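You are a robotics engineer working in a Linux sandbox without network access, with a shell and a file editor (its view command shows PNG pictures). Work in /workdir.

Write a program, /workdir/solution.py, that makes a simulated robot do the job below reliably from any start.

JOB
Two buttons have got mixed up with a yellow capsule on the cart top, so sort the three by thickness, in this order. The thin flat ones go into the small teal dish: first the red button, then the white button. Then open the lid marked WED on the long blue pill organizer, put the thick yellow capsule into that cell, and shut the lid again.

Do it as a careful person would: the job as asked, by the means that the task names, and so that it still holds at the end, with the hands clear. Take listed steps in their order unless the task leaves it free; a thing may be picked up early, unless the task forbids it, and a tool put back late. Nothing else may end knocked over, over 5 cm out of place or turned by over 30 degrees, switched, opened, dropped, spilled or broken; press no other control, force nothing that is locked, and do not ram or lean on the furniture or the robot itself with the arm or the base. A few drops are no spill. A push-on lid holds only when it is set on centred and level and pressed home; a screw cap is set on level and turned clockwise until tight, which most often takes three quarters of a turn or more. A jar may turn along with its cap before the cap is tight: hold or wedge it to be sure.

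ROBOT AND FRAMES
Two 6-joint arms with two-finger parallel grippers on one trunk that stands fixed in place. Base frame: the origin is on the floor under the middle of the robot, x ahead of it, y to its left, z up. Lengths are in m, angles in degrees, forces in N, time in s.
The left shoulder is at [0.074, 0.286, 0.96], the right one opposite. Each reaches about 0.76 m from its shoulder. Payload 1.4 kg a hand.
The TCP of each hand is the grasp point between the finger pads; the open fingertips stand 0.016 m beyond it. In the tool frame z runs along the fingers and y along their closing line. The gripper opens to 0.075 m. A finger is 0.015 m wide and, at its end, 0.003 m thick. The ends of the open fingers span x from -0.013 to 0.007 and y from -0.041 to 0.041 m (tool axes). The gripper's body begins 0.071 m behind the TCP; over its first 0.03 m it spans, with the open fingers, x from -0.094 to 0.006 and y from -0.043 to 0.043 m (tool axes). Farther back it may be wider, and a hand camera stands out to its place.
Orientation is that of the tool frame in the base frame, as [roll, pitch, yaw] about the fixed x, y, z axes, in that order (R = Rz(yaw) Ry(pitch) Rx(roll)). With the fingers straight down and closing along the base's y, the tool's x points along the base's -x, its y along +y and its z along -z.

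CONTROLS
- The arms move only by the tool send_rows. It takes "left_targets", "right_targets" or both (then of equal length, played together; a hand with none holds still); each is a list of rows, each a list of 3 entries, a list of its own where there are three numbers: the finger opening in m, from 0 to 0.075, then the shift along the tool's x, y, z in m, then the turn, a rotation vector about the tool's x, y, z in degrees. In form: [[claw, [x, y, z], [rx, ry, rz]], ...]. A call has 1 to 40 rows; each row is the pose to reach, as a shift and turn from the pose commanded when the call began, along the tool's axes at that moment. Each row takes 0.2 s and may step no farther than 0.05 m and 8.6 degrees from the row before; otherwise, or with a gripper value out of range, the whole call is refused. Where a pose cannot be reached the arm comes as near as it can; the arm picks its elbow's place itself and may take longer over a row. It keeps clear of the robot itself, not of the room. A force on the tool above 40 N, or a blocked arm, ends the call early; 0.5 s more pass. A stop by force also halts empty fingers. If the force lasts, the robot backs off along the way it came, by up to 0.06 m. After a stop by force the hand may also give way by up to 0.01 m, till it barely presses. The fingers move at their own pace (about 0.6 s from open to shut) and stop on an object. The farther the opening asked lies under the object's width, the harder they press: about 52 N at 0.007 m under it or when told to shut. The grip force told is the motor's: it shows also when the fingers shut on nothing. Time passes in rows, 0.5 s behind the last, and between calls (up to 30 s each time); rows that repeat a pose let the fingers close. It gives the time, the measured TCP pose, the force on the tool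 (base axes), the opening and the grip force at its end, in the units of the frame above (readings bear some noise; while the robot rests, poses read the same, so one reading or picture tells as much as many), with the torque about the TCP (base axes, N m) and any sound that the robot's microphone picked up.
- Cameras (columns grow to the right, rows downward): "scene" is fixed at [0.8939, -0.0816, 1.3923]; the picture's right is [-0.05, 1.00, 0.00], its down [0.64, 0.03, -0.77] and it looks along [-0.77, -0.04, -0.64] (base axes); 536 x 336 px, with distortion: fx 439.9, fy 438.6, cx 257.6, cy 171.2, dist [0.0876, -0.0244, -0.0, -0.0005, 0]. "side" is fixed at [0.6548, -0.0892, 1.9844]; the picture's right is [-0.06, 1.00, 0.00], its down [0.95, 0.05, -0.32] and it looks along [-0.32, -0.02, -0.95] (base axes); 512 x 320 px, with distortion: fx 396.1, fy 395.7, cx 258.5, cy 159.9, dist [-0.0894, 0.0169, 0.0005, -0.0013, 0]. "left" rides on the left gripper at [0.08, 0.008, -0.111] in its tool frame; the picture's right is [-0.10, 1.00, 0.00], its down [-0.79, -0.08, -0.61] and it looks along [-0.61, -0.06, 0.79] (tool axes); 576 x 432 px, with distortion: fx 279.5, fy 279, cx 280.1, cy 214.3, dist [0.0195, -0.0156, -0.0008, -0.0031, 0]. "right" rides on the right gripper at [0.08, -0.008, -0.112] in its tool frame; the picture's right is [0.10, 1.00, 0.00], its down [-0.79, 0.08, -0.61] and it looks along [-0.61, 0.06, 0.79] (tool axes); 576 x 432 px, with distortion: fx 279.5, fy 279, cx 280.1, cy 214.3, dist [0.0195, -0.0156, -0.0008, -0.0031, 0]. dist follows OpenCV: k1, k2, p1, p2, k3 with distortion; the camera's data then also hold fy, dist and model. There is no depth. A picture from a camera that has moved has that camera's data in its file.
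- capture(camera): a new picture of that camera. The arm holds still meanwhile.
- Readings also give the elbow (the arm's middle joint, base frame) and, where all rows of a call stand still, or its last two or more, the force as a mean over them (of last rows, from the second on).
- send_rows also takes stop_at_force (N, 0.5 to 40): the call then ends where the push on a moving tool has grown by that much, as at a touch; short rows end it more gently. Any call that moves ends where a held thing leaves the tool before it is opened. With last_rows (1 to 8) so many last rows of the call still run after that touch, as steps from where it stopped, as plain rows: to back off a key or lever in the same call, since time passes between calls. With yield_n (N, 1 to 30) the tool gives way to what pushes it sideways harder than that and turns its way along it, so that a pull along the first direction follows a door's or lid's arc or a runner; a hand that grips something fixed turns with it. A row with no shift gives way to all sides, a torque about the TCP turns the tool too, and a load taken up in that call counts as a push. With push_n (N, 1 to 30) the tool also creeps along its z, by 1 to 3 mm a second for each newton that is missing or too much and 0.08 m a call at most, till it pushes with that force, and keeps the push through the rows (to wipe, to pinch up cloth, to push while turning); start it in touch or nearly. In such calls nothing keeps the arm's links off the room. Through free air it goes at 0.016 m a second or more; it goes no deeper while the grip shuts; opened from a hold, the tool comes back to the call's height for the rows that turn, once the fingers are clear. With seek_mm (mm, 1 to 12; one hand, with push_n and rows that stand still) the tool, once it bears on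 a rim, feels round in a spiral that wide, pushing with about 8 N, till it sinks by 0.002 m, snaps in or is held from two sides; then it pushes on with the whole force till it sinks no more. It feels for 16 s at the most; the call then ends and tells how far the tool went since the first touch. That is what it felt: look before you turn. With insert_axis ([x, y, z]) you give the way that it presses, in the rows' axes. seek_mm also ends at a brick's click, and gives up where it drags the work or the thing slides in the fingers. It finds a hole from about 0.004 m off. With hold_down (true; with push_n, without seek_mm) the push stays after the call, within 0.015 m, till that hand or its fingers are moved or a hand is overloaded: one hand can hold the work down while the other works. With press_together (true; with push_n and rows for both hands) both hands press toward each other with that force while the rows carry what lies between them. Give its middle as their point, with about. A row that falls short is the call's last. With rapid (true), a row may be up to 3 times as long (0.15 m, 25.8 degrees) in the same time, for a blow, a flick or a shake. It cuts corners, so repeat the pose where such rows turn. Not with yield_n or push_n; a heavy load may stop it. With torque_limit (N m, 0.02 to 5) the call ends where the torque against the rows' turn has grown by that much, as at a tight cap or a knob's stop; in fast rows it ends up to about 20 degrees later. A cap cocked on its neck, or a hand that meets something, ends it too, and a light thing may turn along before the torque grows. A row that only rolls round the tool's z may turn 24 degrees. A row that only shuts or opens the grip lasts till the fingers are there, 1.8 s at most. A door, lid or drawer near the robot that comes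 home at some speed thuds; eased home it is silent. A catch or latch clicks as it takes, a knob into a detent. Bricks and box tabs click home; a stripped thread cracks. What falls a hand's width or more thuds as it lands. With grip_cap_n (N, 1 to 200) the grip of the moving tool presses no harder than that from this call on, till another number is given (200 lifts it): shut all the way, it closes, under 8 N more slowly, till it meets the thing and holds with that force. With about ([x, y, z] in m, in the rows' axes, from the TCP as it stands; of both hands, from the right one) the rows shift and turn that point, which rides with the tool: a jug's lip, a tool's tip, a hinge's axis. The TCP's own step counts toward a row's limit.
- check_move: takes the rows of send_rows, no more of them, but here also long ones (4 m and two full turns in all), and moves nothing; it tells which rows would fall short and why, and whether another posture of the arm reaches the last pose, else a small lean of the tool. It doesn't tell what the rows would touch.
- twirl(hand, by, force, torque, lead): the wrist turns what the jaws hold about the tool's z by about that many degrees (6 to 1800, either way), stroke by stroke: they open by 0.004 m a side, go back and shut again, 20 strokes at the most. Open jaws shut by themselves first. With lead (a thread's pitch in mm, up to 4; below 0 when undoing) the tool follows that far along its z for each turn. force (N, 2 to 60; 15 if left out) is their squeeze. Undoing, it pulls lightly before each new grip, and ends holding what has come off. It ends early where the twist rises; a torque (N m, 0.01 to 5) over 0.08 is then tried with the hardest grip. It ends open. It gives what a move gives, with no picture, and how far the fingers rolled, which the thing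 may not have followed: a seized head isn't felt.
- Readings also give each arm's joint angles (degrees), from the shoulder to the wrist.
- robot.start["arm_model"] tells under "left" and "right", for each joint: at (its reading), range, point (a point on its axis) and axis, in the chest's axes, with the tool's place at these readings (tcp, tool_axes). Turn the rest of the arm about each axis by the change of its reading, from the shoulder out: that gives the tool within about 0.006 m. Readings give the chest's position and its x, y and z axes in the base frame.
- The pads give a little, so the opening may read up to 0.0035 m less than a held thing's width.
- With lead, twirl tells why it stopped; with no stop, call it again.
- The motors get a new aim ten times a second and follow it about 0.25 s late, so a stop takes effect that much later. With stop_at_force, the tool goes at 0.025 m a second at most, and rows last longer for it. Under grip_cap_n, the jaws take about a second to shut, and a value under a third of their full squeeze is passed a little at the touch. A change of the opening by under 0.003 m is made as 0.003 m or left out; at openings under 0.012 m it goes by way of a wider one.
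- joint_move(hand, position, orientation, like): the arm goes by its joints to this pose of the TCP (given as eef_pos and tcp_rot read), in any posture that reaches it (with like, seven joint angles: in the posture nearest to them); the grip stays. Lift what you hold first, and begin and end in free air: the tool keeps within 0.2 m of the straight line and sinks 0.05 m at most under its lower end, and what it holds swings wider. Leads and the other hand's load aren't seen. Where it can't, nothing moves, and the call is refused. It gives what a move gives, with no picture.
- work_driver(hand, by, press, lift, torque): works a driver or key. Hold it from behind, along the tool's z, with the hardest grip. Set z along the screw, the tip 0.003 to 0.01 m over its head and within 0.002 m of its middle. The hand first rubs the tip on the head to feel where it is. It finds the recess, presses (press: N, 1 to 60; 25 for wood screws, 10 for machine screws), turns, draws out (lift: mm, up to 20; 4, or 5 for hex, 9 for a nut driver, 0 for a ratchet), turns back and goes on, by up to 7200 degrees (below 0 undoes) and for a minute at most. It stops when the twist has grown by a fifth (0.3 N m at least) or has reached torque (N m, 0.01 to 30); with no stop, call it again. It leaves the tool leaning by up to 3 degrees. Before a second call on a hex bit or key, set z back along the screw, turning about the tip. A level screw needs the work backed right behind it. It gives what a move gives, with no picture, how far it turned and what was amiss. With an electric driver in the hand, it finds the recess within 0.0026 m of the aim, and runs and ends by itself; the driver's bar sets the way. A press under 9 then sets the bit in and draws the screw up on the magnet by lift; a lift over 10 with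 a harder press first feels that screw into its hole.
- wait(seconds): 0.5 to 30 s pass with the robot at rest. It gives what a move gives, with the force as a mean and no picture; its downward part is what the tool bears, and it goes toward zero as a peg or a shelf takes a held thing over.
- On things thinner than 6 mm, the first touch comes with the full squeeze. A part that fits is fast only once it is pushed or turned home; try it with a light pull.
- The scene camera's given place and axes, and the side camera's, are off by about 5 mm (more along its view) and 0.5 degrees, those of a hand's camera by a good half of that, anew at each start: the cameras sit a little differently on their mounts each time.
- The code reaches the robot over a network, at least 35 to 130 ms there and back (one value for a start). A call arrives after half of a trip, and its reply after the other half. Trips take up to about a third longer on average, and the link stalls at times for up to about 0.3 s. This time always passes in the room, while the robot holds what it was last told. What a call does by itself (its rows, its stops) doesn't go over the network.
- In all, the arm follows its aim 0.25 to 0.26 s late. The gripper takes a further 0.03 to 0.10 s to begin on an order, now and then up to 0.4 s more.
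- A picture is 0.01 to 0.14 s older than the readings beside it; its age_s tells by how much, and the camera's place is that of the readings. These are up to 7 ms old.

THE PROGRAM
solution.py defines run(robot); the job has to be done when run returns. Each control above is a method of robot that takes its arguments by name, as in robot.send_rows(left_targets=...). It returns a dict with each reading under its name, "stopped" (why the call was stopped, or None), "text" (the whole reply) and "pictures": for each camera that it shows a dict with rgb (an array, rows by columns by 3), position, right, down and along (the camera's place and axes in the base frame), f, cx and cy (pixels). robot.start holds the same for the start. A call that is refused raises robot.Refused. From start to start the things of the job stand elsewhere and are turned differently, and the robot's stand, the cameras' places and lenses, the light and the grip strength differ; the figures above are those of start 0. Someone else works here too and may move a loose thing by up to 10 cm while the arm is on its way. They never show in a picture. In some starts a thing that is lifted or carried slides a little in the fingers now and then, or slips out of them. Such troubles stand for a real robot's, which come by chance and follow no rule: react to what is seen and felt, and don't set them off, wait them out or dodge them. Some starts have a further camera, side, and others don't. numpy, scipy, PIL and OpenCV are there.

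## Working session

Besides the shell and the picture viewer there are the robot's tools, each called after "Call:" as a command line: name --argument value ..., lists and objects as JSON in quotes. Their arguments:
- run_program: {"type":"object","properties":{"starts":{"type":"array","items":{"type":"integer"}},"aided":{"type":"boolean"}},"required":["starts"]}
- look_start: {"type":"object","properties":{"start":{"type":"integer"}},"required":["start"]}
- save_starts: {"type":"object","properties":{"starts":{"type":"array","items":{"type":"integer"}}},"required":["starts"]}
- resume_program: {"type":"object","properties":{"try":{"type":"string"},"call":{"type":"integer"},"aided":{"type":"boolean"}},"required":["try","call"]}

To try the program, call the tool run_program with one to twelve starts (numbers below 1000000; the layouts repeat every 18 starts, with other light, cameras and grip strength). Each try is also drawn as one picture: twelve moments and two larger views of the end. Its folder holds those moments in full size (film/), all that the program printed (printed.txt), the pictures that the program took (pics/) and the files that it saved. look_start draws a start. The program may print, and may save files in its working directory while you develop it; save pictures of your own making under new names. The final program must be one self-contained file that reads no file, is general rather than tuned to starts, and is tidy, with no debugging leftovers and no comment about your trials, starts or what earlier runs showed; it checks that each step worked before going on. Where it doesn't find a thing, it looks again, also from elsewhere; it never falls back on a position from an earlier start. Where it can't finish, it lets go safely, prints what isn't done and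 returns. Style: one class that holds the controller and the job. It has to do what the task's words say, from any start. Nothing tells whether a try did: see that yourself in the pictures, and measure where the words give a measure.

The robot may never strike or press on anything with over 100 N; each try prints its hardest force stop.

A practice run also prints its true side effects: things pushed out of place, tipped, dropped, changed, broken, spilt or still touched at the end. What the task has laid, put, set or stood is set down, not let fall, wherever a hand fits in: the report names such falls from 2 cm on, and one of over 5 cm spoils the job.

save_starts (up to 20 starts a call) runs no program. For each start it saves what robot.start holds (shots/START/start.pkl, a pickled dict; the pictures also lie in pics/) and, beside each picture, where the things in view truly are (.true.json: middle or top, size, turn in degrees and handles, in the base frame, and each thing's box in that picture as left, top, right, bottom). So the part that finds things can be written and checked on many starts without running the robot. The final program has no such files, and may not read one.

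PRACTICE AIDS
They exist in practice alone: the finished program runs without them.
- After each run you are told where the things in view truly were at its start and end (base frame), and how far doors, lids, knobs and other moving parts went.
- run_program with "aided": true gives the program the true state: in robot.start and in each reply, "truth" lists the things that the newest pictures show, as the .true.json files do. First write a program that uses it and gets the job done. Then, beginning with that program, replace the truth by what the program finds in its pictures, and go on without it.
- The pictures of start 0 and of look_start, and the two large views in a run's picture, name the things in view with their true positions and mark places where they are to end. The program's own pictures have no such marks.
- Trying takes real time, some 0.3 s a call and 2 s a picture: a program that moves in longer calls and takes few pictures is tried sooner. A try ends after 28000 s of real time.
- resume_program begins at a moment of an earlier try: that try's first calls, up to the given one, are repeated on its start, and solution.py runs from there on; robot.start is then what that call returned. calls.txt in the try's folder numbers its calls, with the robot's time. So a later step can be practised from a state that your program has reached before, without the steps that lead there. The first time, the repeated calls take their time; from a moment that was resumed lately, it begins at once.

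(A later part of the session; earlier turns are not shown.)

View /workdir/view/a.png

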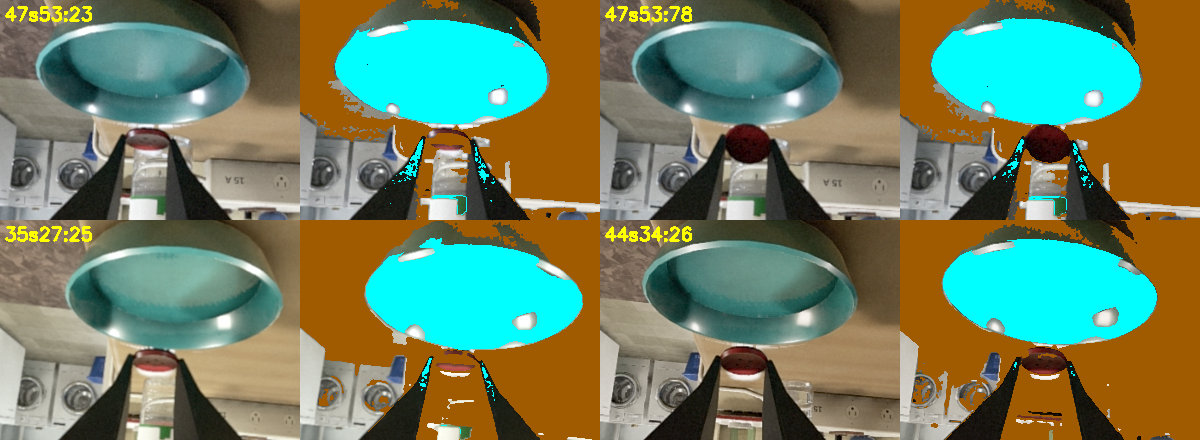

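```bash
cd /workdir && wc -l src/*.py && cat src/a_head.py src/a_init.py
```

```text
  266 src/a_head.py
   37 src/a_init.py
  350 src/b_vision.py
  152 src/c_motion.py
  123 src/d_plan.py
  124 src/dev.py
  413 src/e_job.py
    4 src/z_tail.py
 1469 total
"""Put two buttons into a dish and a capsule into the WED cell of a pill organizer.

The arms' readings are off by millimetres and degrees, so every picture is used twice: the
outlines of the known shapes tell where the things are, and also where the camera truly is.
Lengths are in metres and angles in degrees.
"""
from contextlib import suppress
from functools import lru_cache
from itertools import product
from types import SimpleNamespace

import cv2
import numpy as np
from scipy import ndimage
from scipy.optimize import least_squares
from scipy.spatial.transform import Rotation

HANDS = ("left", "right")
SIDE, OTHER = {"left": 1, "right": -1}, {"left": "right", "right": "left"}
RED, WHITE, CAPSULE, DISH, ORGANIZER = "red button", "white button", "capsule", "dish", "organizer"
SMALL = (RED, WHITE, CAPSULE)
DAYS = ("SUN", "MON", "TUE", "WED", "THU", "FRI", "SAT")
UP = np.array([0.0, 0.0, 1.0])

# The organizer's frame: origin under its middle, x toward the hinges, y along the row of cells.
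BODY = np.array([0.025, 0.126, 0.024])
CELL_PITCH = 0.0357
LID_LENGTH, LID_WIDTH, LID_TOP = 0.0613, 0.034, 0.0256
HINGE_X, HINGE_Z = 0.0255, 0.025
BUTTON_RADIUS, BUTTON_HEIGHT = 0.0126, 0.003
CAPSULE_RADII = np.array([0.012, 0.005, 0.005])
DISH_RADIUS, DISH_FOOT, DISH_HEIGHT, DISH_FLOOR = 0.0502, 0.034, 0.0202, 0.006

# A finger's sections: place along the tool's z, its two edges in x, and its thickness.
FINGER = ((0.016, -0.0057, 0.0052, 0.0026), (-0.006, -0.028, 0.0037, 0.0079),
          (-0.024, -0.045, 0.005, 0.013), (-0.054, -0.075, 0.006, 0.023), (-0.071, -0.094, 0.006, 0.023))
FINGER_END = FINGER[0][0]
TIP = np.array([0.0, 0.0, FINGER_END])
HEEL = TIP + [FINGER[0][2], 0.0, 0.0]
OPEN, CARRY = 0.075, 0.04
JOINT_LAG = np.array([0.1, 0.55, 0.4, 0.2, 0.2, 0.2])
ELBOW, NEARLY_STRAIGHT, LEAST_BEND, MOST_LEAD = 2, 19.0, 30.0, 8.3
JOINT_STIFFNESS = np.array([1.4, 1.4, 1.4, 0.35, 0.2, 0.2])


def turn(axis, degrees):
    return Rotation.from_euler(axis, degrees, degrees=True).as_matrix()


def from_vector(degrees):
    return cv2.Rodrigues(np.radians(np.asarray(degrees, float)))[0]


def to_vector(matrix):
    return Rotation.from_matrix(matrix).as_rotvec(degrees=True)


def hand_axes(yaw, lean, roll=0.0):
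    """Tool axes with the fingers leant from straight down toward a heading, then rolled."""
    return turn("z", yaw) @ turn("y", 180 - lean) @ turn("z", roll)


def between(start, end, step, swing, least=1):
    """Poses after one pose up to another, in steps of at most this length and this turn."""
    shift, spin = end[0] - start[0], to_vector(end[1] @ start[1].T)
    count = max(int(max(np.linalg.norm(shift) / step, np.linalg.norm(spin) / swing)) + 1, least)
    return [(start[0] + shift * k / count, from_vector(spin * k / count) @ start[1]) for k in range(1, count + 1)]


def box(xs, ys, zs):
    return np.array(list(product(xs, ys, zs)), float)


def ring(radius, height, count=32):
    angle = np.arange(count) * 2 * np.pi / count
    return np.c_[radius * np.cos(angle), radius * np.sin(angle), np.full(count, height)]


def ellipsoid(radii):
    slices = [ring(np.sin(a), np.cos(a), 20) for a in np.linspace(0.05, np.pi - 0.05, 15)]
    return np.concatenate(slices)[:, ::-1] * radii


SOLIDS = {
    RED: np.r_[ring(BUTTON_RADIUS, 0), ring(BUTTON_RADIUS, BUTTON_HEIGHT)],
    WHITE: np.r_[ring(BUTTON_RADIUS, 0), ring(BUTTON_RADIUS, BUTTON_HEIGHT)],
    CAPSULE: ellipsoid(CAPSULE_RADII) + CAPSULE_RADII[2] * UP,
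    DISH: np.r_[ring(DISH_FOOT, 0, 48), ring(DISH_RADIUS, DISH_HEIGHT, 48)],
}
LINES = [np.ones((1, 27), np.uint8), np.ones((27, 1), np.uint8), np.eye(21, dtype=np.uint8),
         np.eye(21, dtype=np.uint8)[::-1].copy()]


def organizer_solids(cell_y, lid_angle):
    """The body, the shut lids on either side of a cell, and that cell's lid."""
    front, end = HINGE_X - LID_LENGTH, 3 * CELL_PITCH + LID_WIDTH / 2
    lid = box((-LID_LENGTH, 0), (cell_y - LID_WIDTH / 2, cell_y + LID_WIDTH / 2),
              (BODY[2] - HINGE_Z, LID_TOP - HINGE_Z))
    solids = [box((-BODY[0], BODY[0]), (-BODY[1], BODY[1]), (0, BODY[2])),
              lid @ turn("y", lid_angle).T + [HINGE_X, 0, HINGE_Z]]
    for side in (-1, 1):
        solids.append(box((front, HINGE_X), (cell_y + side * LID_WIDTH / 2, side * end),
                          (BODY[2], LID_TOP)))
    return solids


def lid_point(radius, angle):
    """A point of the cell's lid, this far from the hinge."""
    return [HINGE_X, 0, HINGE_Z] + turn("y", angle) @ [-radius, 0, 0]


def finger_solids(gap, sections):
    return [np.concatenate([box((far, near), (side * gap / 2, side * (gap / 2 + thick)), (z,))
                            for z, far, near, thick in sections]) for side in (-1, 1)]


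@lru_cache
def hand_points(gap):
    """Points that outline the gripper, its camera and the wrist, in the tool's frame."""
    sections = np.array(FINGER)[::-1]
    points = []
    for z in np.arange(FINGER_END, sections[0, 0], -0.005):
        far, near, thick = (np.interp(z, sections[:, 0], sections[:, k]) for k in (1, 2, 3))
        points.append(box(np.linspace(far, near, 4), np.outer((-1, 1), (gap / 2, gap / 2 + thick)).ravel(), (z,)))
    points.append(box(np.linspace(-0.094, 0.02, 7), np.linspace(-0.048, 0.048, 7), (-0.071, -0.088, -0.105)))
    points.append(box((0.055, 0.08, 0.105), np.linspace(-0.028, 0.028, 4), np.linspace(-0.098, -0.145, 4)))
    points += [ring(radius, z, 12) for radius, z in ((0.04, -0.13), (0.04, -0.16), (0.06, -0.2))]
    return np.concatenate(points)


def tip_pose(point, axes, tip=TIP):
    """The pose that brings a point of the tool, by default between the fingertips, to a place."""
    return point - axes @ tip, axes


def shifted(pose, shift):
    return pose[0] + shift, pose[1]


def box_distance(points, low, high):
    beyond = np.maximum(low - points, points - high)
    return np.linalg.norm(np.maximum(beyond, 0), axis=1) + np.minimum(beyond.max(1), 0)


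def silhouette(solid, position, axes):
    local = (solid - position) @ axes
    flat = local[:, :2] / np.maximum(local[:, 2:], 0.01)
    return flat[cv2.convexHull(flat.astype(np.float32), returnPoints=False).ravel()]


def outline_error(rays, solids, position, axes):
    """Signed distance of image points, at unit focal length, from the solids' joint outline."""
    error = np.full(len(rays), np.inf)
    for solid in solids:
        hull = silhouette(solid, position, axes)
        edge = np.roll(hull, -1, 0) - hull
        normal = np.c_[edge[:, 1], -edge[:, 0]] / np.linalg.norm(edge, axis=1)[:, None]
        error = np.minimum(error, (rays @ normal.T - (normal * hull).sum(1)).max(1))
    return error


def soften(error, scale):
    """Residuals whose squares add up to a Cauchy loss."""
    return np.sign(error) * scale * np.sqrt(np.log1p((error / scale) ** 2))


def trace(mask, score, backdrop, reach=2.5):
    """Subpixel points on the rim of a mask, where a trusted backdrop lies outside of it."""
    contours = cv2.findContours(mask.astype(np.uint8), cv2.RETR_EXTERNAL, cv2.CHAIN_APPROX_NONE)[0]
    if not contours:
        return np.zeros((0, 2))
    rim = np.concatenate(contours).reshape(-1, 2)
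    smooth = cv2.GaussianBlur(mask.astype(np.float32), (0, 0), 1.5)
    normal = -np.c_[cv2.Sobel(smooth, -1, 1, 0)[rim[:, 1], rim[:, 0]],
                    cv2.Sobel(smooth, -1, 0, 1)[rim[:, 1], rim[:, 0]]]
    normal /= np.linalg.norm(normal, axis=1)[:, None] + 1e-9
    steps = np.linspace(-reach, reach + 1, 15)
    across = rim[:, None] + normal[:, None] * steps[:, None]
    value = ndimage.map_coordinates(score, [across[..., 1], across[..., 0]], order=1, mode="nearest")
    inside, outside = value[:, :2].mean(1), value[:, -2:].mean(1)
    share = np.clip((value - outside[:, None]) / (inside - outside + 1e-9)[:, None], 0, 1)
    offset = steps[0] + ((share[:, 1:] + share[:, :-1]) / 2 * np.diff(steps)).sum(1)
    beyond = rim + normal * (reach + 1.5)
    trusted = ndimage.map_coordinates(backdrop.astype(np.uint8), beyond.T[::-1], order=0) > 0
    return (rim + normal * offset[:, None])[trusted & (inside > outside) & normal.any(1)]


def to_rays(view, pixels):
    if len(pixels) == 0:
        return np.zeros((0, 2))
    pixels = np.array(pixels, float).reshape(-1, 1, 2)
    return cv2.undistortPoints(pixels, view.matrix, view.dist).reshape(-1, 2)


def evidence(view, rim, mask):
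    """Rays through the rim of a thing, and a few through its inside."""
    inside = np.argwhere(ndimage.binary_erosion(mask))[:, ::-1]
    return to_rays(view, rim), to_rays(view, inside[::len(inside) // 40 + 1])


def misfit(view, seen, solids, position, axes):
    """Pixels by which a rim lies off the solids' outline, and by which an inside lies beyond it."""
    error = outline_error(np.concatenate(seen), solids, position, axes) * view.focal
    return error[:len(seen[0])], np.maximum(error[len(seen[0]):], 0)


def to_pixels(view, points):
    """Where points of the room show in a view; far outside it if they can't be seen."""
    local = (np.asarray(points, float) - view.position) @ view.axes
    x, y = np.moveaxis(local[..., :2] / np.maximum(local[..., 2:], 1e-3), -1, 0)
    k1, k2, p1, p2, k3 = view.dist
    r2 = x * x + y * y
    gain = 1 + r2 * (k1 + r2 * (k2 + r2 * k3))
    bent = np.stack([x * gain + 2 * p1 * x * y + p2 * (r2 + 2 * x * x),
                     y * gain + 2 * p2 * x * y + p1 * (r2 + 2 * y * y)], -1)
    pixels = bent * np.diag(view.matrix)[:2] + view.matrix[:2, 2]
    return np.where((r2 < 2.5)[..., None], pixels, -1e4)


def on_level(view, rays, height):
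    """Where rays meet a level plane; very far off if they pass above it."""
    way = np.c_[rays, np.ones(len(rays))] @ view.axes.T
    return view.position + way * ((height - view.position[2]) / np.minimum(way[:, 2:], -1e-4))


def sample(view, image, points):
    """An image's values at a two-dimensional array of points of the room."""
    pixels = to_pixels(view, points).astype(np.float32)
    return cv2.remap(image.astype(np.float32), pixels[..., 0], pixels[..., 1], cv2.INTER_LINEAR)


def grid(xs, ys, height):
    return np.stack(np.broadcast_arrays(xs[:, None], ys[None, :], height), -1)


def lettering(word):
    """A word in bold capitals, as large as a lid's label at two pixels a millimetre."""
    canvas = cv2.putText(np.zeros((80, 200), np.uint8), word, (10, 60), cv2.FONT_HERSHEY_SIMPLEX, 2, 255, 8)
    left, upper, width, height = cv2.boundingRect(canvas)
    letters = cv2.resize(canvas[upper:upper + height, left:left + width], (54, 20), interpolation=cv2.INTER_AREA)
    return cv2.GaussianBlur(np.pad(letters, 2).astype(np.float32), (0, 0), 1)


def colours(rgb):
    """Masks of the colours that matter, and for each thing a score that is high on it."""
    red, green, blue = np.moveaxis(rgb, -1, 0)
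    r, g, b = np.moveaxis(cv2.GaussianBlur(rgb, (0, 0), 0.8), -1, 0)
    total = r + g + b + 15
    masks = {
        "wood": ((r - b) / total > 0.05) & (r > 20) & (g > 0.5 * r) & (g < 1.05 * r) & (g > b),
        "bluish": (b - g) / total > -0.012,
        ORGANIZER: ((b - r) / total > 0.08) & ((b - g) / total > 0.06),
        DISH: ((g - r) / total > 0.07) & ((b - g) / total < 0.05) & (b > 0.65 * g),
        RED: ((r - g) / total > 0.24) & ((g - b) / total < 0.1),
    }
    near_wood = masks["wood"] & (cv2.blur(masks[ORGANIZER].astype(np.float32), (121, 121)) > 0.001)
    warmth = np.median(((r + g) / 2 / (b + 1))[near_wood]) if near_wood.any() else 2.0
    scores = {
        ORGANIZER: blue - red,
        DISH: green + blue - 2 * red,
        RED: red - 2 * green + blue,
        WHITE: rgb.min(2) - 0.8 / warmth * rgb.max(2),
        CAPSULE: (red + green) / 2 - 0.75 * warmth * blue,
    }
    return masks, scores


class PillSorter:
    """The controller and the job."""

    def __init__(self, robot):
        self.robot = robot
        self.reading = dict(robot.start)
        self.arms = {hand: self.make_arm(hand) for hand in HANDS}
        self.error = {camera: np.zeros(6) for camera in robot.start["pictures"]}
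        self.aligned = set()
        self.top = self.reading["chest position"][2] - 0.15
        self.things = {}
        self.cell_y, self.lid_angle = 0.0, 0.0
        self.bare_ends, self.free_to = [], -np.inf
        self.hand, self.stopped = None, ""
        self.clicked = self.next_lid_lifted = False
        self.tried = []

    def make_arm(self, hand):
        model, picture = self.reading["arm_model"][hand], self.reading["pictures"][hand]
        joints = [k for k, axis in enumerate(model["axis"]) if any(axis)]
        chest, chest_axes = np.array(self.reading["chest position"]), np.array(self.reading["chest axes"])
        limits = np.array(model["range"], float)[joints]
        limits[ELBOW, 0] = NEARLY_STRAIGHT
        position, tool = self.read_pose(hand)
        place = tool.T @ (picture["position"] - position)
        axes = tool.T @ np.array([picture["right"], picture["down"], picture["along"]]).T
        return SimpleNamespace(
            joints=joints, angles=np.array(model["at"])[joints], limits=limits,
            points=np.array(model["point"])[joints] @ chest_axes + chest,
            axes=np.array(model["axis"])[joints] @ chest_axes, tcp=position, tool=tool,
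            camera_given=place, camera_place=place, camera_axes=Rotation.from_matrix(axes).as_matrix(),
            calibrated=False, parked=False, gap=min(self.reading[hand + "_finger_gap"], OPEN), aim=(position, tool),
            lead=np.array([-JOINT_LAG, JOINT_LAG]), rising=np.zeros(len(joints), int))

    def read_pose(self, hand):
        return np.array(self.reading[hand + "_eef_pos"]), turn("xyz", self.reading[hand + "_tcp_rot"])
```

```bash
cd /workdir && cat src/d_plan.py src/e_job.py
```

```text
    # ---- Planning ----

    def reach(self, hand, pose):
        """Joint angles for a true pose, and the degrees that they have to spare (below 0: out of reach)."""
        arm, (position, tool) = self.arms[hand], self.as_read(hand, pose)
        angles = self.inverse(hand, (position, tool), np.r_[arm.angles[:-1], 0.0])
        reached = self.forward(hand, angles)
        miss = 1000 * np.linalg.norm(reached[0] - position) + np.linalg.norm(to_vector(reached[1] @ tool.T))
        return angles, min(np.abs(angles[:, None] - arm.limits).min(), angles[ELBOW] - LEAST_BEND) - miss

    def clearance(self, pose, gap, ignored):
        """How far a hand keeps from the things, and its body from the cart top."""
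        points = hand_points(gap) @ pose[1].T + pose[0]
        room = [points[hand_points(gap)[:, 2] < -0.03, 2] - self.top]
        for name, place in self.things.items():
            if name in ignored:
                continue
            local = (points - [*place[:2], self.floor_under(name, place)]) @ from_vector(place[2] * UP)
            if name == ORGANIZER:
                on_lid = (local - [HINGE_X, self.cell_y, HINGE_Z]) @ turn("y", self.lid_angle)
                room.append(box_distance(local, [HINGE_X - LID_LENGTH, -BODY[1], -1], [*BODY[:2], LID_TOP]))
                room.append(box_distance(on_lid, [-LID_LENGTH, -LID_WIDTH / 2, 0], [0, LID_WIDTH / 2, 0]))
            elif name == DISH:
                upright = np.c_[np.hypot(local[:, 0], local[:, 1]), local[:, 2]]
                room.append(box_distance(upright, [DISH_FOOT + 0.006, -1], [DISH_RADIUS, DISH_HEIGHT]))
            else:
                room.append(box_distance(local, np.r_[SOLIDS[name].min(0)[:2], -1], SOLIDS[name].max(0)))
        return min(distances.min() for distances in room)

    def crowding(self, pose, gap):
        """How far a hand comes into the zone around whatever stands on the left of the cart top."""
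        if ORGANIZER not in self.things:
            return 0.0
        points = hand_points(gap) @ pose[1].T + pose[0]
        outside = np.c_[self.things[ORGANIZER][0] - 0.1 - points[:, 0], self.free_to - points[:, 1]]
        return max(0.055 - box_distance(outside, -np.inf, 0.0).min(), 0.0)

    def choose(self, hand, options, ignored=(), spare=8.0):
        """The option whose pose the hand reaches with the most room and at the least cost."""
        for option in options:
            option.room = self.clearance(option.pose, option.gap, ignored)
            option.merit = 1000 * min(option.room, 0.012) - 250 * self.crowding(option.pose, option.gap) - option.cost
        best = None
        for option in sorted(options, key=lambda o: -o.merit):
            if option.room < -0.002 or best and option.merit <= best.merit:
                continue
            left_over = self.reach(hand, option.pose)[1]
            option.merit -= max(spare - left_over, 0)
            if left_over > 2 and (not best or option.merit > best.merit):
                best = option
        return best

    def travel(self, hand, goal, height=0.05, ignored=()):
        """Go up, across and down to a true pose, by the lowest way that keeps clear."""
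        start, first, last = self.pose(hand), self.joint_angles(hand), self.reach(hand, goal)[0]
        tilt, gap = from_vector(self.error[hand][3:]), self.arms[hand].gap
        shares = np.linspace(0, 1, 13)
        spins = [tilt @ self.forward(hand, first + share * (last - first))[1] for share in shares]
        tips = [pose[0] + pose[1] @ TIP for pose in (start, goal)]
        best, best_merit = None, -np.inf
        for rise, pull in product((0, 0.02, 0.05, 0.08), (0, 0.04, 0.08)):
            way = tips[0] + np.outer(shares, tips[1] - tips[0]) - np.outer(np.sin(np.pi * shares), [pull, 0, 0])
            way[:, 2] = np.maximum(way[:, 2], self.top + height + rise)
            poses = [tip_pose(*pair) for pair in zip(way, spins)]
            rooms = [min(self.clearance(p, gap, ignored), 0.012) - 0.25 * self.crowding(p, gap) for p in poses]
            merit = sum(rooms) - 0.1 * rise - 0.15 * pull
            if merit > best_merit:
                best, best_merit = poses, merit
        return self.glide(hand, best + [goal], 0.12)

    def plan_grasp(self, hand, name):
        """A pose with the fingertips on the cart top on either side of a small thing,
        if possible unlike those that have just failed."""
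        x, y, yaw = self.things[name]
        point = np.array([x, y, self.floor_under(name, self.things[name])])
        headings = [(heading, 0) for heading in range(-150, 151, 15)]
        if name == CAPSULE:
            headings = [((yaw + skew + flip + 180) % 360 - 180, skew)
                        for skew in (0, -12, 12, -24, 24, -36, 36) for flip in (0, 180)]
        gaps = (0.034, 0.024) if name == CAPSULE else (0.046, 0.036)
        options = [SimpleNamespace(
            name=name, hand=hand, gap=gap, heading=heading, lean=lean, pose=tip_pose(point, hand_axes(heading, lean)),
            cost=0.15 * abs(lean - 12) + 0.02 * abs(heading) + 0.006 * skew ** 2 + 2 * (gap < gaps[0]))
            for (heading, skew), lean, gap in product(headings, (-6, 3, 12, 20, 28, 36), gaps)]
        for option, failed in product(options, self.tried):
            option.cost += 4 * (abs(option.heading - failed.heading) + abs(option.lean - failed.lean) < 14)
        return self.choose(hand, options, ignored=[name])

    def plan_dish(self, grasp):
        """A pose with the fingertips on the dish's floor, beside what lies there already."""
        middle = np.r_[self.things[DISH][:2], self.top + DISH_FLOOR]
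        options = []
        for heading, lean, ahead in product(range(-60, 91, 15), (3, 12, 20, 28, 36, 44), (-0.015, 0.015)):
            point = middle + turn("z", heading) @ [ahead, 0, 0]
            overlap = sum(max(0.029 - np.hypot(*(place - point)[:2]), 0)
                          for name, place in self.things.items() if name in SMALL)
            options.append(SimpleNamespace(
                gap=0.034, heading=heading, pose=tip_pose(point, hand_axes(heading, lean)),
                cost=0.15 * abs(lean - grasp.lean) + 0.02 * abs(heading - grasp.heading) + 1000 * overlap))
        return self.choose(grasp.hand, options, spare=22)

    def plan_aside(self, grasp):
        """A free place before the organizer that both hands reach, and where the lid's catch stays in reach."""
        heading, options = self.things[ORGANIZER][2], []
        for y, lean in product((-0.12, -0.09, -0.065, 0.045, 0.07), (12, 20, 28, 36)):
            point = self.on_organizer([-0.068, self.cell_y + y, 0])
            options.append(SimpleNamespace(
                gap=grasp.gap, heading=heading, pose=tip_pose(point, hand_axes(heading, lean)),
                cost=0.15 * abs(lean - grasp.lean) + 100 * max(abs(point[1]) - 0.1, 0) + 10 * abs(y)))
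        return self.choose(grasp.hand, options, ignored=[grasp.name])

    def plan_at_cell(self, hand, point, gap, poses, ignored=(ORGANIZER,), spare=8.0, tip=TIP):
        """Tool axes for work at a point reckoned from the cell, out of (heading, lean, roll, cost)."""
        options = [SimpleNamespace(gap=gap, axes=hand_axes(*pose[:3]), cost=pose[3]) for pose in poses]
        for option in options:
            option.pose = self.at_cell(point, option, tip)
        return self.choose(hand, options, ignored, spare)

    def plan_cell(self, grasp):
        """The hand leans far enough to keep its sloping fingers off the open lid."""
        return self.plan_at_cell(grasp.hand, [0, 0, 0.013], 0.01,
                                 [(0, lean, 0, 0.3 * lean) for lean in range(22, 39, 2)], (ORGANIZER, CAPSULE), 15)

    # ---- Looking about ----

    def park(self, hand):
        if not self.arms[hand].parked:
            side = SIDE[hand]
            self.travel(hand, tip_pose(np.array([0.26, side * 0.28, self.top + 0.15]), hand_axes(-side * 15, 14)), 0.12)
            self.arms[hand].parked = True

    def use(self, hand):
        """Let one hand work, with the other out of its way and its own camera calibrated."""
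        self.park(OTHER[hand])
        self.hand, self.arms[hand].parked = hand, False
        for ahead in (0.01, 0.03, -0.09):
            if not self.arms[hand].calibrated and ORGANIZER in self.things:
                if hand not in self.aligned:
                    self.look_down(self.on_organizer([-0.05, 0, 0]))
                self.grip(hand, OPEN)
                self.look_down(self.on_organizer([ahead, -0.06 * (hand == "right"), 0]), 0.07, 25)

    def look_down(self, spot, height=0.12, lean=10):
        """Look at the cart top from over a spot, as nearly as the working hand may go there."""
        hand = self.hand
        y = min(spot[1], 0.11 if hand == "right" else max(self.free_to - 0.12, 0.0))
        point = np.array([max(spot[0] - 0.02, 0.33), max(y, -0.11) if hand == "left" else y, self.top + height])
        view = self.choose(hand, [
            SimpleNamespace(gap=self.arms[hand].gap, pose=tip_pose(point, hand_axes(heading, lean + more)),
                            cost=0.3 * more + 0.1 * abs(heading))
            for heading, more in product((0, -20 * SIDE[hand]), range(0, 41, 5))], spare=5)
        if view:
            self.travel(hand, view.pose, 0.07)
        return self.look(hand)

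    def search(self, name):
        """Look for a thing where it last was, then all over the cart top."""
        middle = self.things.get(ORGANIZER, [0.47, 0.0])[:2]
        spots = [self.things[name]] if name in self.things else []
        spots += [np.add(middle, step) for step in
                  ((-0.06, -0.1), (-0.06, 0.07), (0.05, -0.12), (-0.09, -0.22), (0.06, 0.04), (-0.12, -0.02))]
        if not any(name in self.look_down(spot).found for spot in spots):
            raise RuntimeError(f"the {name} is nowhere to be seen")

    def survey(self):
        pictures = self.robot.start["pictures"]
        for _ in range(2):
            self.measure_top(self.make_view("scene", pictures["scene"]))
        self.measure(self.make_view("scene", pictures["scene"]), ())
        self.use("right")
        for name in (ORGANIZER, DISH):
            if name not in self.things:
                self.search(name)

    # ---- Picking and placing ----

    def holds(self, name):
        """Whether the fingers are closed on a thing. The grip on the capsule may be too light to be felt."""
        gap, force = self.reading[self.hand + "_finger_gap"], self.reading[self.hand + "_grasp_force"]
        return 0.005 < gap < 0.0115 if name == CAPSULE else 0.015 < gap < 0.029 and force > 1.3

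    def squeeze(self, name):
        """Close the fingers on a small thing. Shutting them would crush the capsule, so they are
        sent only a little under its width, anew till they come to rest with a light grip."""
        if name != CAPSULE:
            self.grip(self.hand, 0.0, 25.0)
            return
        for attempt in range(8):
            gap = 2 * CAPSULE_RADII[1] - 0.0014 - 0.00007 * attempt
            self.grip(self.hand, gap + 0.006 + 0.0006 * (attempt % 3))
            self.grip(self.hand, gap, 7.0, rows=8)
            if self.holds(name) and self.reading[self.hand + "_grasp_force"] > (0.55 if attempt else 1.0):
                return

    def touch_down(self, pose):
        """Lower the fingertips till they bear lightly on what lies under this pose."""
        depth, height = 0.003, np.inf
        for _ in range(3):
            if not self.glide(self.hand, [shifted(pose, -depth * UP)], 0.03, touching=True):
                return
            before, height = height, self.pose(self.hand)[0][2] - pose[0][2] - 0.005 * abs(pose[1][2, 0])
            if height < 0.001:
                return
            if before - height < 0.0005:
                break
            depth += height
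        self.relax(self.hand)

    def pick_up(self, name, plan_goal):
        """One attempt to take a small thing, if possible with a hand that also reaches its goal.
        Gives the grasp if the thing is held."""
        self.search(name)
        grasps = [grasp for hand in HANDS if (grasp := self.plan_grasp(hand, name))]
        if not grasps:
            raise RuntimeError(f"the {name} can't be reached")
        planned = self.things[name].copy()
        grasp = max(grasps, key=lambda g: g.merit + 3 * (g.hand == self.hand) + 15 * bool(plan_goal(g))
                    - 150 * max(-SIDE[g.hand] * planned[1] - 0.12, 0))
        hand = grasp.hand
        self.tried.append(grasp)
        self.use(hand)

        def over(height):
            place = self.things[name]
            return tip_pose(np.r_[place[:2], self.floor_under(name, place) + height], grasp.pose[1])

        self.grip(hand, grasp.gap)
        self.travel(hand, over(0.045))
        for height in (0.02, 0.01):
            found = self.look(hand, SMALL if height > 0.01 else [name]).found
            turned = abs((self.things[name][2] - planned[2] + 90) % 180 - 90) * (name == CAPSULE)
            if name not in found or self.moved(name, planned) > 0.012 or turned > 20:
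                return None
            self.settle(hand, over(height), 0.003 if height > 0.01 else 0.001)
        self.touch_down(over(0.0))
        self.squeeze(name)
        if self.holds(name):
            self.glide(hand, [tip_pose(self.tip(hand) * [1, 1, 0] + (self.top + CARRY) * UP, grasp.pose[1])], 0.05)
        if self.holds(name) and not self.left_behind(name):
            del self.things[name]
            self.tried.clear()
            return grasp
        self.release(grasp.gap)
        return None

    def left_behind(self, name):
        place = self.things[name]
        return name in self.look(self.hand, [name]).found and self.moved(name, place) < 0.015

    def release(self, gap):
        self.grip(self.hand, gap)
        self.glide(self.hand, [shifted(self.pose(self.hand), 0.04 * UP)], 0.05)

    def carry(self, name, *poses):
        """Take the held thing low over the cart top through these poses. Tells whether it is still held."""
        for pose in poses:
            if self.holds(name):
                self.travel(self.hand, pose, CARRY)
        return self.holds(name)

    def set_down(self, name, goal):
        self.settle(self.hand, shifted(goal.pose, 0.012 * UP), 0.002)
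        self.touch_down(goal.pose)
        self.things[name] = np.r_[self.tip(self.hand)[:2], goal.heading]
        self.release(goal.gap)

    def set_aside(self, name, grasp):
        goal = self.plan_aside(grasp)
        if not goal:
            raise RuntimeError(f"there is no room for the {name}")
        if self.carry(name, shifted(goal.pose, CARRY * UP)):
            self.set_down(name, goal)

    def move(self, name, plan_goal, put, arrived):
        """Take a small thing to its goal till it is seen there. A hand that doesn't reach
        the goal leaves the thing for the other hand."""
        for _ in range(10):
            grasp = self.pick_up(name, plan_goal)
            if grasp:
                (put if plan_goal(grasp) else self.set_aside)(name, grasp)
                if arrived(name):
                    return
        raise RuntimeError(f"the {name} couldn't be moved")

    # ---- The buttons ----

    def put_in_dish(self, name, grasp):
        """Set the held button down in the dish, going round the organizer's end."""
        x, y, _ = self.in_organizer(self.tip(self.hand))
        if y > -BODY[1]:
            self.carry(name, tip_pose(self.on_organizer([x, -BODY[1] - 0.025, CARRY]), grasp.pose[1]))
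        for _ in range(5):
            goal, planned = self.plan_dish(grasp), self.things[DISH].copy()
            if not goal:
                return self.set_aside(name, grasp)
            if not self.carry(name, shifted(goal.pose, (CARRY - DISH_FLOOR) * UP)):
                return
            if DISH not in self.look(self.hand, [other for other in (RED, WHITE) if other != name]).found:
                self.look("scene", ())
                continue
            shift = (self.things[DISH] - planned) * [1, 1, 0]
            if np.linalg.norm(shift) < 0.012:
                goal.pose = shifted(goal.pose, shift)
                return self.set_down(name, goal)
        self.set_aside(name, grasp)

    def seen_in_dish(self, name):
        self.search(name)
        return self.in_dish(self.things[name])

    def sort_button(self, name):
        self.move(name, self.plan_dish, self.put_in_dish, self.seen_in_dish)

    # ---- The lid ----

    def at_cell(self, point, plan, tip=TIP):
        """The planned way to hold the tool, with its tip at a point reckoned from the cell."""
        return tip_pose(self.on_organizer(np.add(point, [0, self.cell_y, 0])),
                        turn("z", self.things[ORGANIZER][2]) @ plan.axes, tip)

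    def look_at_lid(self):
        """Look at the organizer from above, for the WED lid's place and angle."""
        for ahead in (0.0, -0.04, 0.03):
            view = self.look_down(self.on_organizer([ahead, self.cell_y, 0]))
            if ORGANIZER in view.found and view.anchored and self.read_labels(view):
                return self.measure_lid(view)
            self.look("scene", ())
        raise RuntimeError("the WED lid is nowhere to be seen")

    def hold_organizer(self):
        """Bear on a shut lid with the right hand, for the organizer is light and loose."""
        point = [-0.012, -0.078, LID_TOP]
        plan = self.plan_at_cell("right", point, 0.0, [
            (heading, lean, 0, 0.1 * abs(heading - 75) + 0.3 * abs(lean - 34))
            for heading, lean in product(range(55, 96, 5), (26, 30, 34, 38))], spare=12)
        if not plan:
            raise RuntimeError("the organizer can't be held")
        self.arms["right"].parked = False
        self.grip("right", 0.0, 20.0)
        planned = self.things[ORGANIZER]
        self.travel("right", self.at_cell(point + 0.035 * UP, plan), 0.07)
        if not self.organizer_stays(planned):
            return False
        self.settle("right", self.at_cell(point + 0.012 * UP, plan), 0.002)
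        self.glide("right", [self.at_cell(point + 0.003 * UP, plan)], 0.02, touching=True)
        return (self.bear("right", -8 * UP) and self.bear("right", -16 * UP)
                and self.send("right", [self.arms["right"].aim] * 3, push_n=12.0, hold_down=True)
                and self.organizer_stays(planned))

    def organizer_stays(self, place):
        found = self.look("left", ()).found
        return ORGANIZER in found and np.all(np.abs(self.things[ORGANIZER] - place) < [0.01, 0.01, 5])

    def undo_catch(self, plan, offset):
        """With the jaws slanting, one finger gets under the lid's lip and the other onto the next
        lid, which is thus kept shut. Squeezing step by step lifts the lip till the catch gives."""
        y = offset - 0.02
        self.grip("left", plan.gap)
        self.settle("left", self.at_cell([-0.058, y, 0.037], plan), 0.003)
        self.settle("left", self.at_cell([-0.049, y, 0.027], plan), 0.001)
        self.glide("left", [self.at_cell([-0.0265, y, 0.027], plan)], 0.02, touching=True)
        self.grip("left", 0.02)
        self.glide("left", [self.at_cell([-0.0275, y, 0.016], plan)], 0.02, touching=True)
        self.bear("left", -11 * UP)
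        height, force = self.pose("left")[0][2], 0.0
        for gap in (0.0165, 0.013, 0.0095, 0.006, 0.0025):
            calm = self.grip("left", gap, 55.0, rows=4) and self.pose("left")[0][2] < height + 0.008
            before, force = force, self.reading["left_grasp_force"]
            if not calm or force < before - 2.5:
                break
        self.next_lid_lifted |= offset != 0 or self.pose("left")[0][2] > height + 0.012
        self.grip("left", 0.02)
        self.relax("left")
        self.grip("left", plan.gap)
        self.glide("left", [self.at_cell([-0.05, y, 0.033], plan), self.at_cell([-0.065, y, 0.045], plan)], 0.04)

    def swing_lid(self, plan):
        """Raise the lid on the lower finger. A finger that stays behind tells that the catch still holds."""
        self.grip("left", 0.04)
        self.look("left", ())
        finger = TIP + [0, self.arms["left"].gap / 2, 0]
        before, under = (self.at_cell([x, -0.005, 0.016], plan, finger) for x in (-0.049, -0.031))
        arc = [self.at_cell(lid_point(0.0545, angle) - [0, 0.004, 0], plan, finger) for angle in range(10, 107, 16)]
        self.settle("left", before, 0.002)
        self.glide("left", [under], 0.03, touching=True)
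        self.glide("left", arc[:2], 0.03, touching=True)
        if arc[1][0][2] - self.pose("left")[0][2] > 0.01:
            self.glide("left", [under, before], 0.03, touching=True)
            self.glide("left", [self.at_cell([-0.065, -0.02, 0.045], plan)], 0.04)
            return False
        self.glide("left", arc[2:], 0.04, touching=True)
        self.glide("left", [self.at_cell([-0.065, 0, 0.09], plan, finger)], 0.05)
        self.lid_angle = 104.0
        return True

    def plan_catch(self):
        plan = self.plan_at_cell("left", [-0.0245, -0.024, 0.025], 0.026, [
            (heading, lean, -69, abs(heading + 3) + abs(lean - 65))
            for heading, lean in product((-13, -8, -3, 2, 7), (59, 62, 65))], (ORGANIZER, CAPSULE))
        if not plan:
            raise RuntimeError("the lid can't be reached")
        return plan

    def lid_is_free(self, name):
        """Whether a thing is seen to lie out of the way of the hand that undoes the catch."""
        self.search(name)
        plan = self.plan_catch()
        others = [other for other in self.things if other != name]
        return min(self.clearance(self.at_cell([x, -0.024, 0.025], plan), plan.gap, others)
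                   for x in (-0.046, -0.0245)) > 0.008

    def open_lid(self):
        self.use("left")
        self.look_at_lid()
        if not self.lid_is_free(CAPSULE):
            self.move(CAPSULE, self.plan_aside, self.set_aside, self.lid_is_free)
            self.use("left")
        pinched = False
        for offset in (0.0, -0.003, 0.003, -0.005, 0.005):
            plan = self.plan_catch()
            self.grip("left", plan.gap)
            self.travel("left", self.at_cell([-0.095, -0.078, 0.11], plan), 0.06)
            self.look("left")
            self.glide("left", [self.at_cell([-0.075, -0.055, 0.065], plan)])
            if self.hold_organizer() and not (pinched and self.swing_lid(plan)):
                self.undo_catch(plan, offset)
                self.swing_lid(plan)
                pinched = True
            self.relax("right")
            self.glide("right", [shifted(self.pose("right"), 0.05 * UP)], 0.05)
            self.use("left")
            self.look_at_lid()
            if self.lid_angle > 90:
                return
            if self.lid_angle > 0:
                self.lower_lid()
                self.look_at_lid()
        raise RuntimeError("the lid doesn't open")

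    def plan_push(self, point):
        plan = self.plan_at_cell(self.hand, point, 0.0,
                                 [(0, lean, 0, 0.3 * abs(lean - 18)) for lean in range(10, 51, 2)], spare=15, tip=HEEL)
        if not plan:
            raise RuntimeError("the lid can't be reached")
        return plan

    def lower_lid(self):
        """Push the lid down from behind with shut fingers."""
        hand, behind = self.hand, np.array([0.07, 0.0, 0.066])
        plan = self.plan_push(behind + 0.045 * UP)
        self.grip(hand, 0.0, 20.0)
        self.travel(hand, self.at_cell(behind + 0.045 * UP, plan, HEEL), 0.11)
        self.settle(hand, self.at_cell(behind + 0.03 * UP, plan, HEEL), 0.004)
        way = [behind] + [lid_point(0.043, angle) + 0.003 * UP for angle in (90, 70, 50, 30, 14)]
        self.glide(hand, [self.at_cell(point, plan, HEEL) for point in way], 0.04, touching=True)
        self.lid_angle = 0.0

    def press_lid(self, y, most):
        """Press a lid home, over the organizer's base so as not to tip it, till its catch clicks.
        Gives the force that this took."""
        hand, way = self.hand, turn("z", self.things[ORGANIZER][2]) @ [0.12, 0, -1]
        plan = self.plan_push([-0.018, y, 0.048])
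        self.grip(hand, 0.0, 20.0)
        self.settle(hand, self.at_cell([-0.018, y, 0.048], plan, HEEL), 0.0015)
        self.glide(hand, [self.at_cell([-0.018, y, 0.028], plan, HEEL)], 0.02, touching=True)
        for force in (5, 9, 13, 17, 21, 26, 31, 36):
            self.bear(hand, force * way, briefly=force > 20)
            if self.clicked or force > most:
                break
        self.bear(hand, 3 * way)
        self.glide(hand, [shifted(self.pose(hand), 0.05 * UP)], 0.04)
        return force

    def shut_lid(self):
        """Shut the WED lid, and press on the next one too if the jaws may have lifted it."""
        self.clicked = False
        for _ in range(6):
            self.look_at_lid()
            if self.lid_angle > 0:
                self.lower_lid()
                continue
            force = self.press_lid(0.0, np.inf)
            if self.clicked:
                if self.next_lid_lifted:
                    self.clicked = False
                    self.press_lid(-CELL_PITCH, force)
                return
        raise RuntimeError("the lid doesn't click shut")

    # ---- The capsule ----

    def put_in_cell(self, name, grasp):
        """Bring the held capsule over the cell from the front and let it go inside."""
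        hand, plan = self.hand, self.plan_cell(grasp)
        if not self.carry(name, self.at_cell([-0.065, 0, CARRY], plan)):
            return
        for point, within in (([-0.002, 0, CARRY], 0.002), ([-0.002, 0, 0.033], 0.0008)):
            self.look(hand, ())
            self.settle(hand, self.at_cell(point, plan), within)
        self.glide(hand, [self.at_cell([-0.002, 0, 0.013], plan)], 0.02, touching=True)
        self.release(max(self.reading[hand + "_finger_gap"] + 0.005, 0.014))

    def seen_in_cell(self, _name):
        return any(self.cell_is_filled(self.look_down(self.on_organizer([ahead, self.cell_y, 0])))
                   for ahead in (0.0, 0.04, -0.03))

    def fill_cell(self):
        self.move(CAPSULE, self.plan_cell, self.put_in_cell, self.seen_in_cell)

    # ---- The job ----

    def let_go(self):
        """Set down what the working hand still holds, and take both hands away."""
        hand = self.hand
        if hand and (self.holds(RED) or self.holds(CAPSULE)):
            self.touch_down(tip_pose(np.r_[self.tip(hand)[:2], self.top], self.pose(hand)[1]))
            self.release(self.reading[hand + "_finger_gap"] + 0.01)
        for hand in HANDS:
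            self.park(hand)

    def work(self):
        steps = [("find the things", self.survey),
                 ("put the red button into the dish", lambda: self.sort_button(RED)),
                 ("put the white button into the dish", lambda: self.sort_button(WHITE)),
                 ("open the WED lid", self.open_lid),
                 ("put the capsule into the WED cell", self.fill_cell),
                 ("shut the WED lid", self.shut_lid)]
        try:
            while steps:
                steps[0][1]()
                del steps[0]
        except (RuntimeError, self.robot.Refused) as trouble:
            print(f"Stopped, as {trouble}. Not done: {', '.join(words for words, _ in steps)}.")
        with suppress(self.robot.Refused):
            self.let_go()
```

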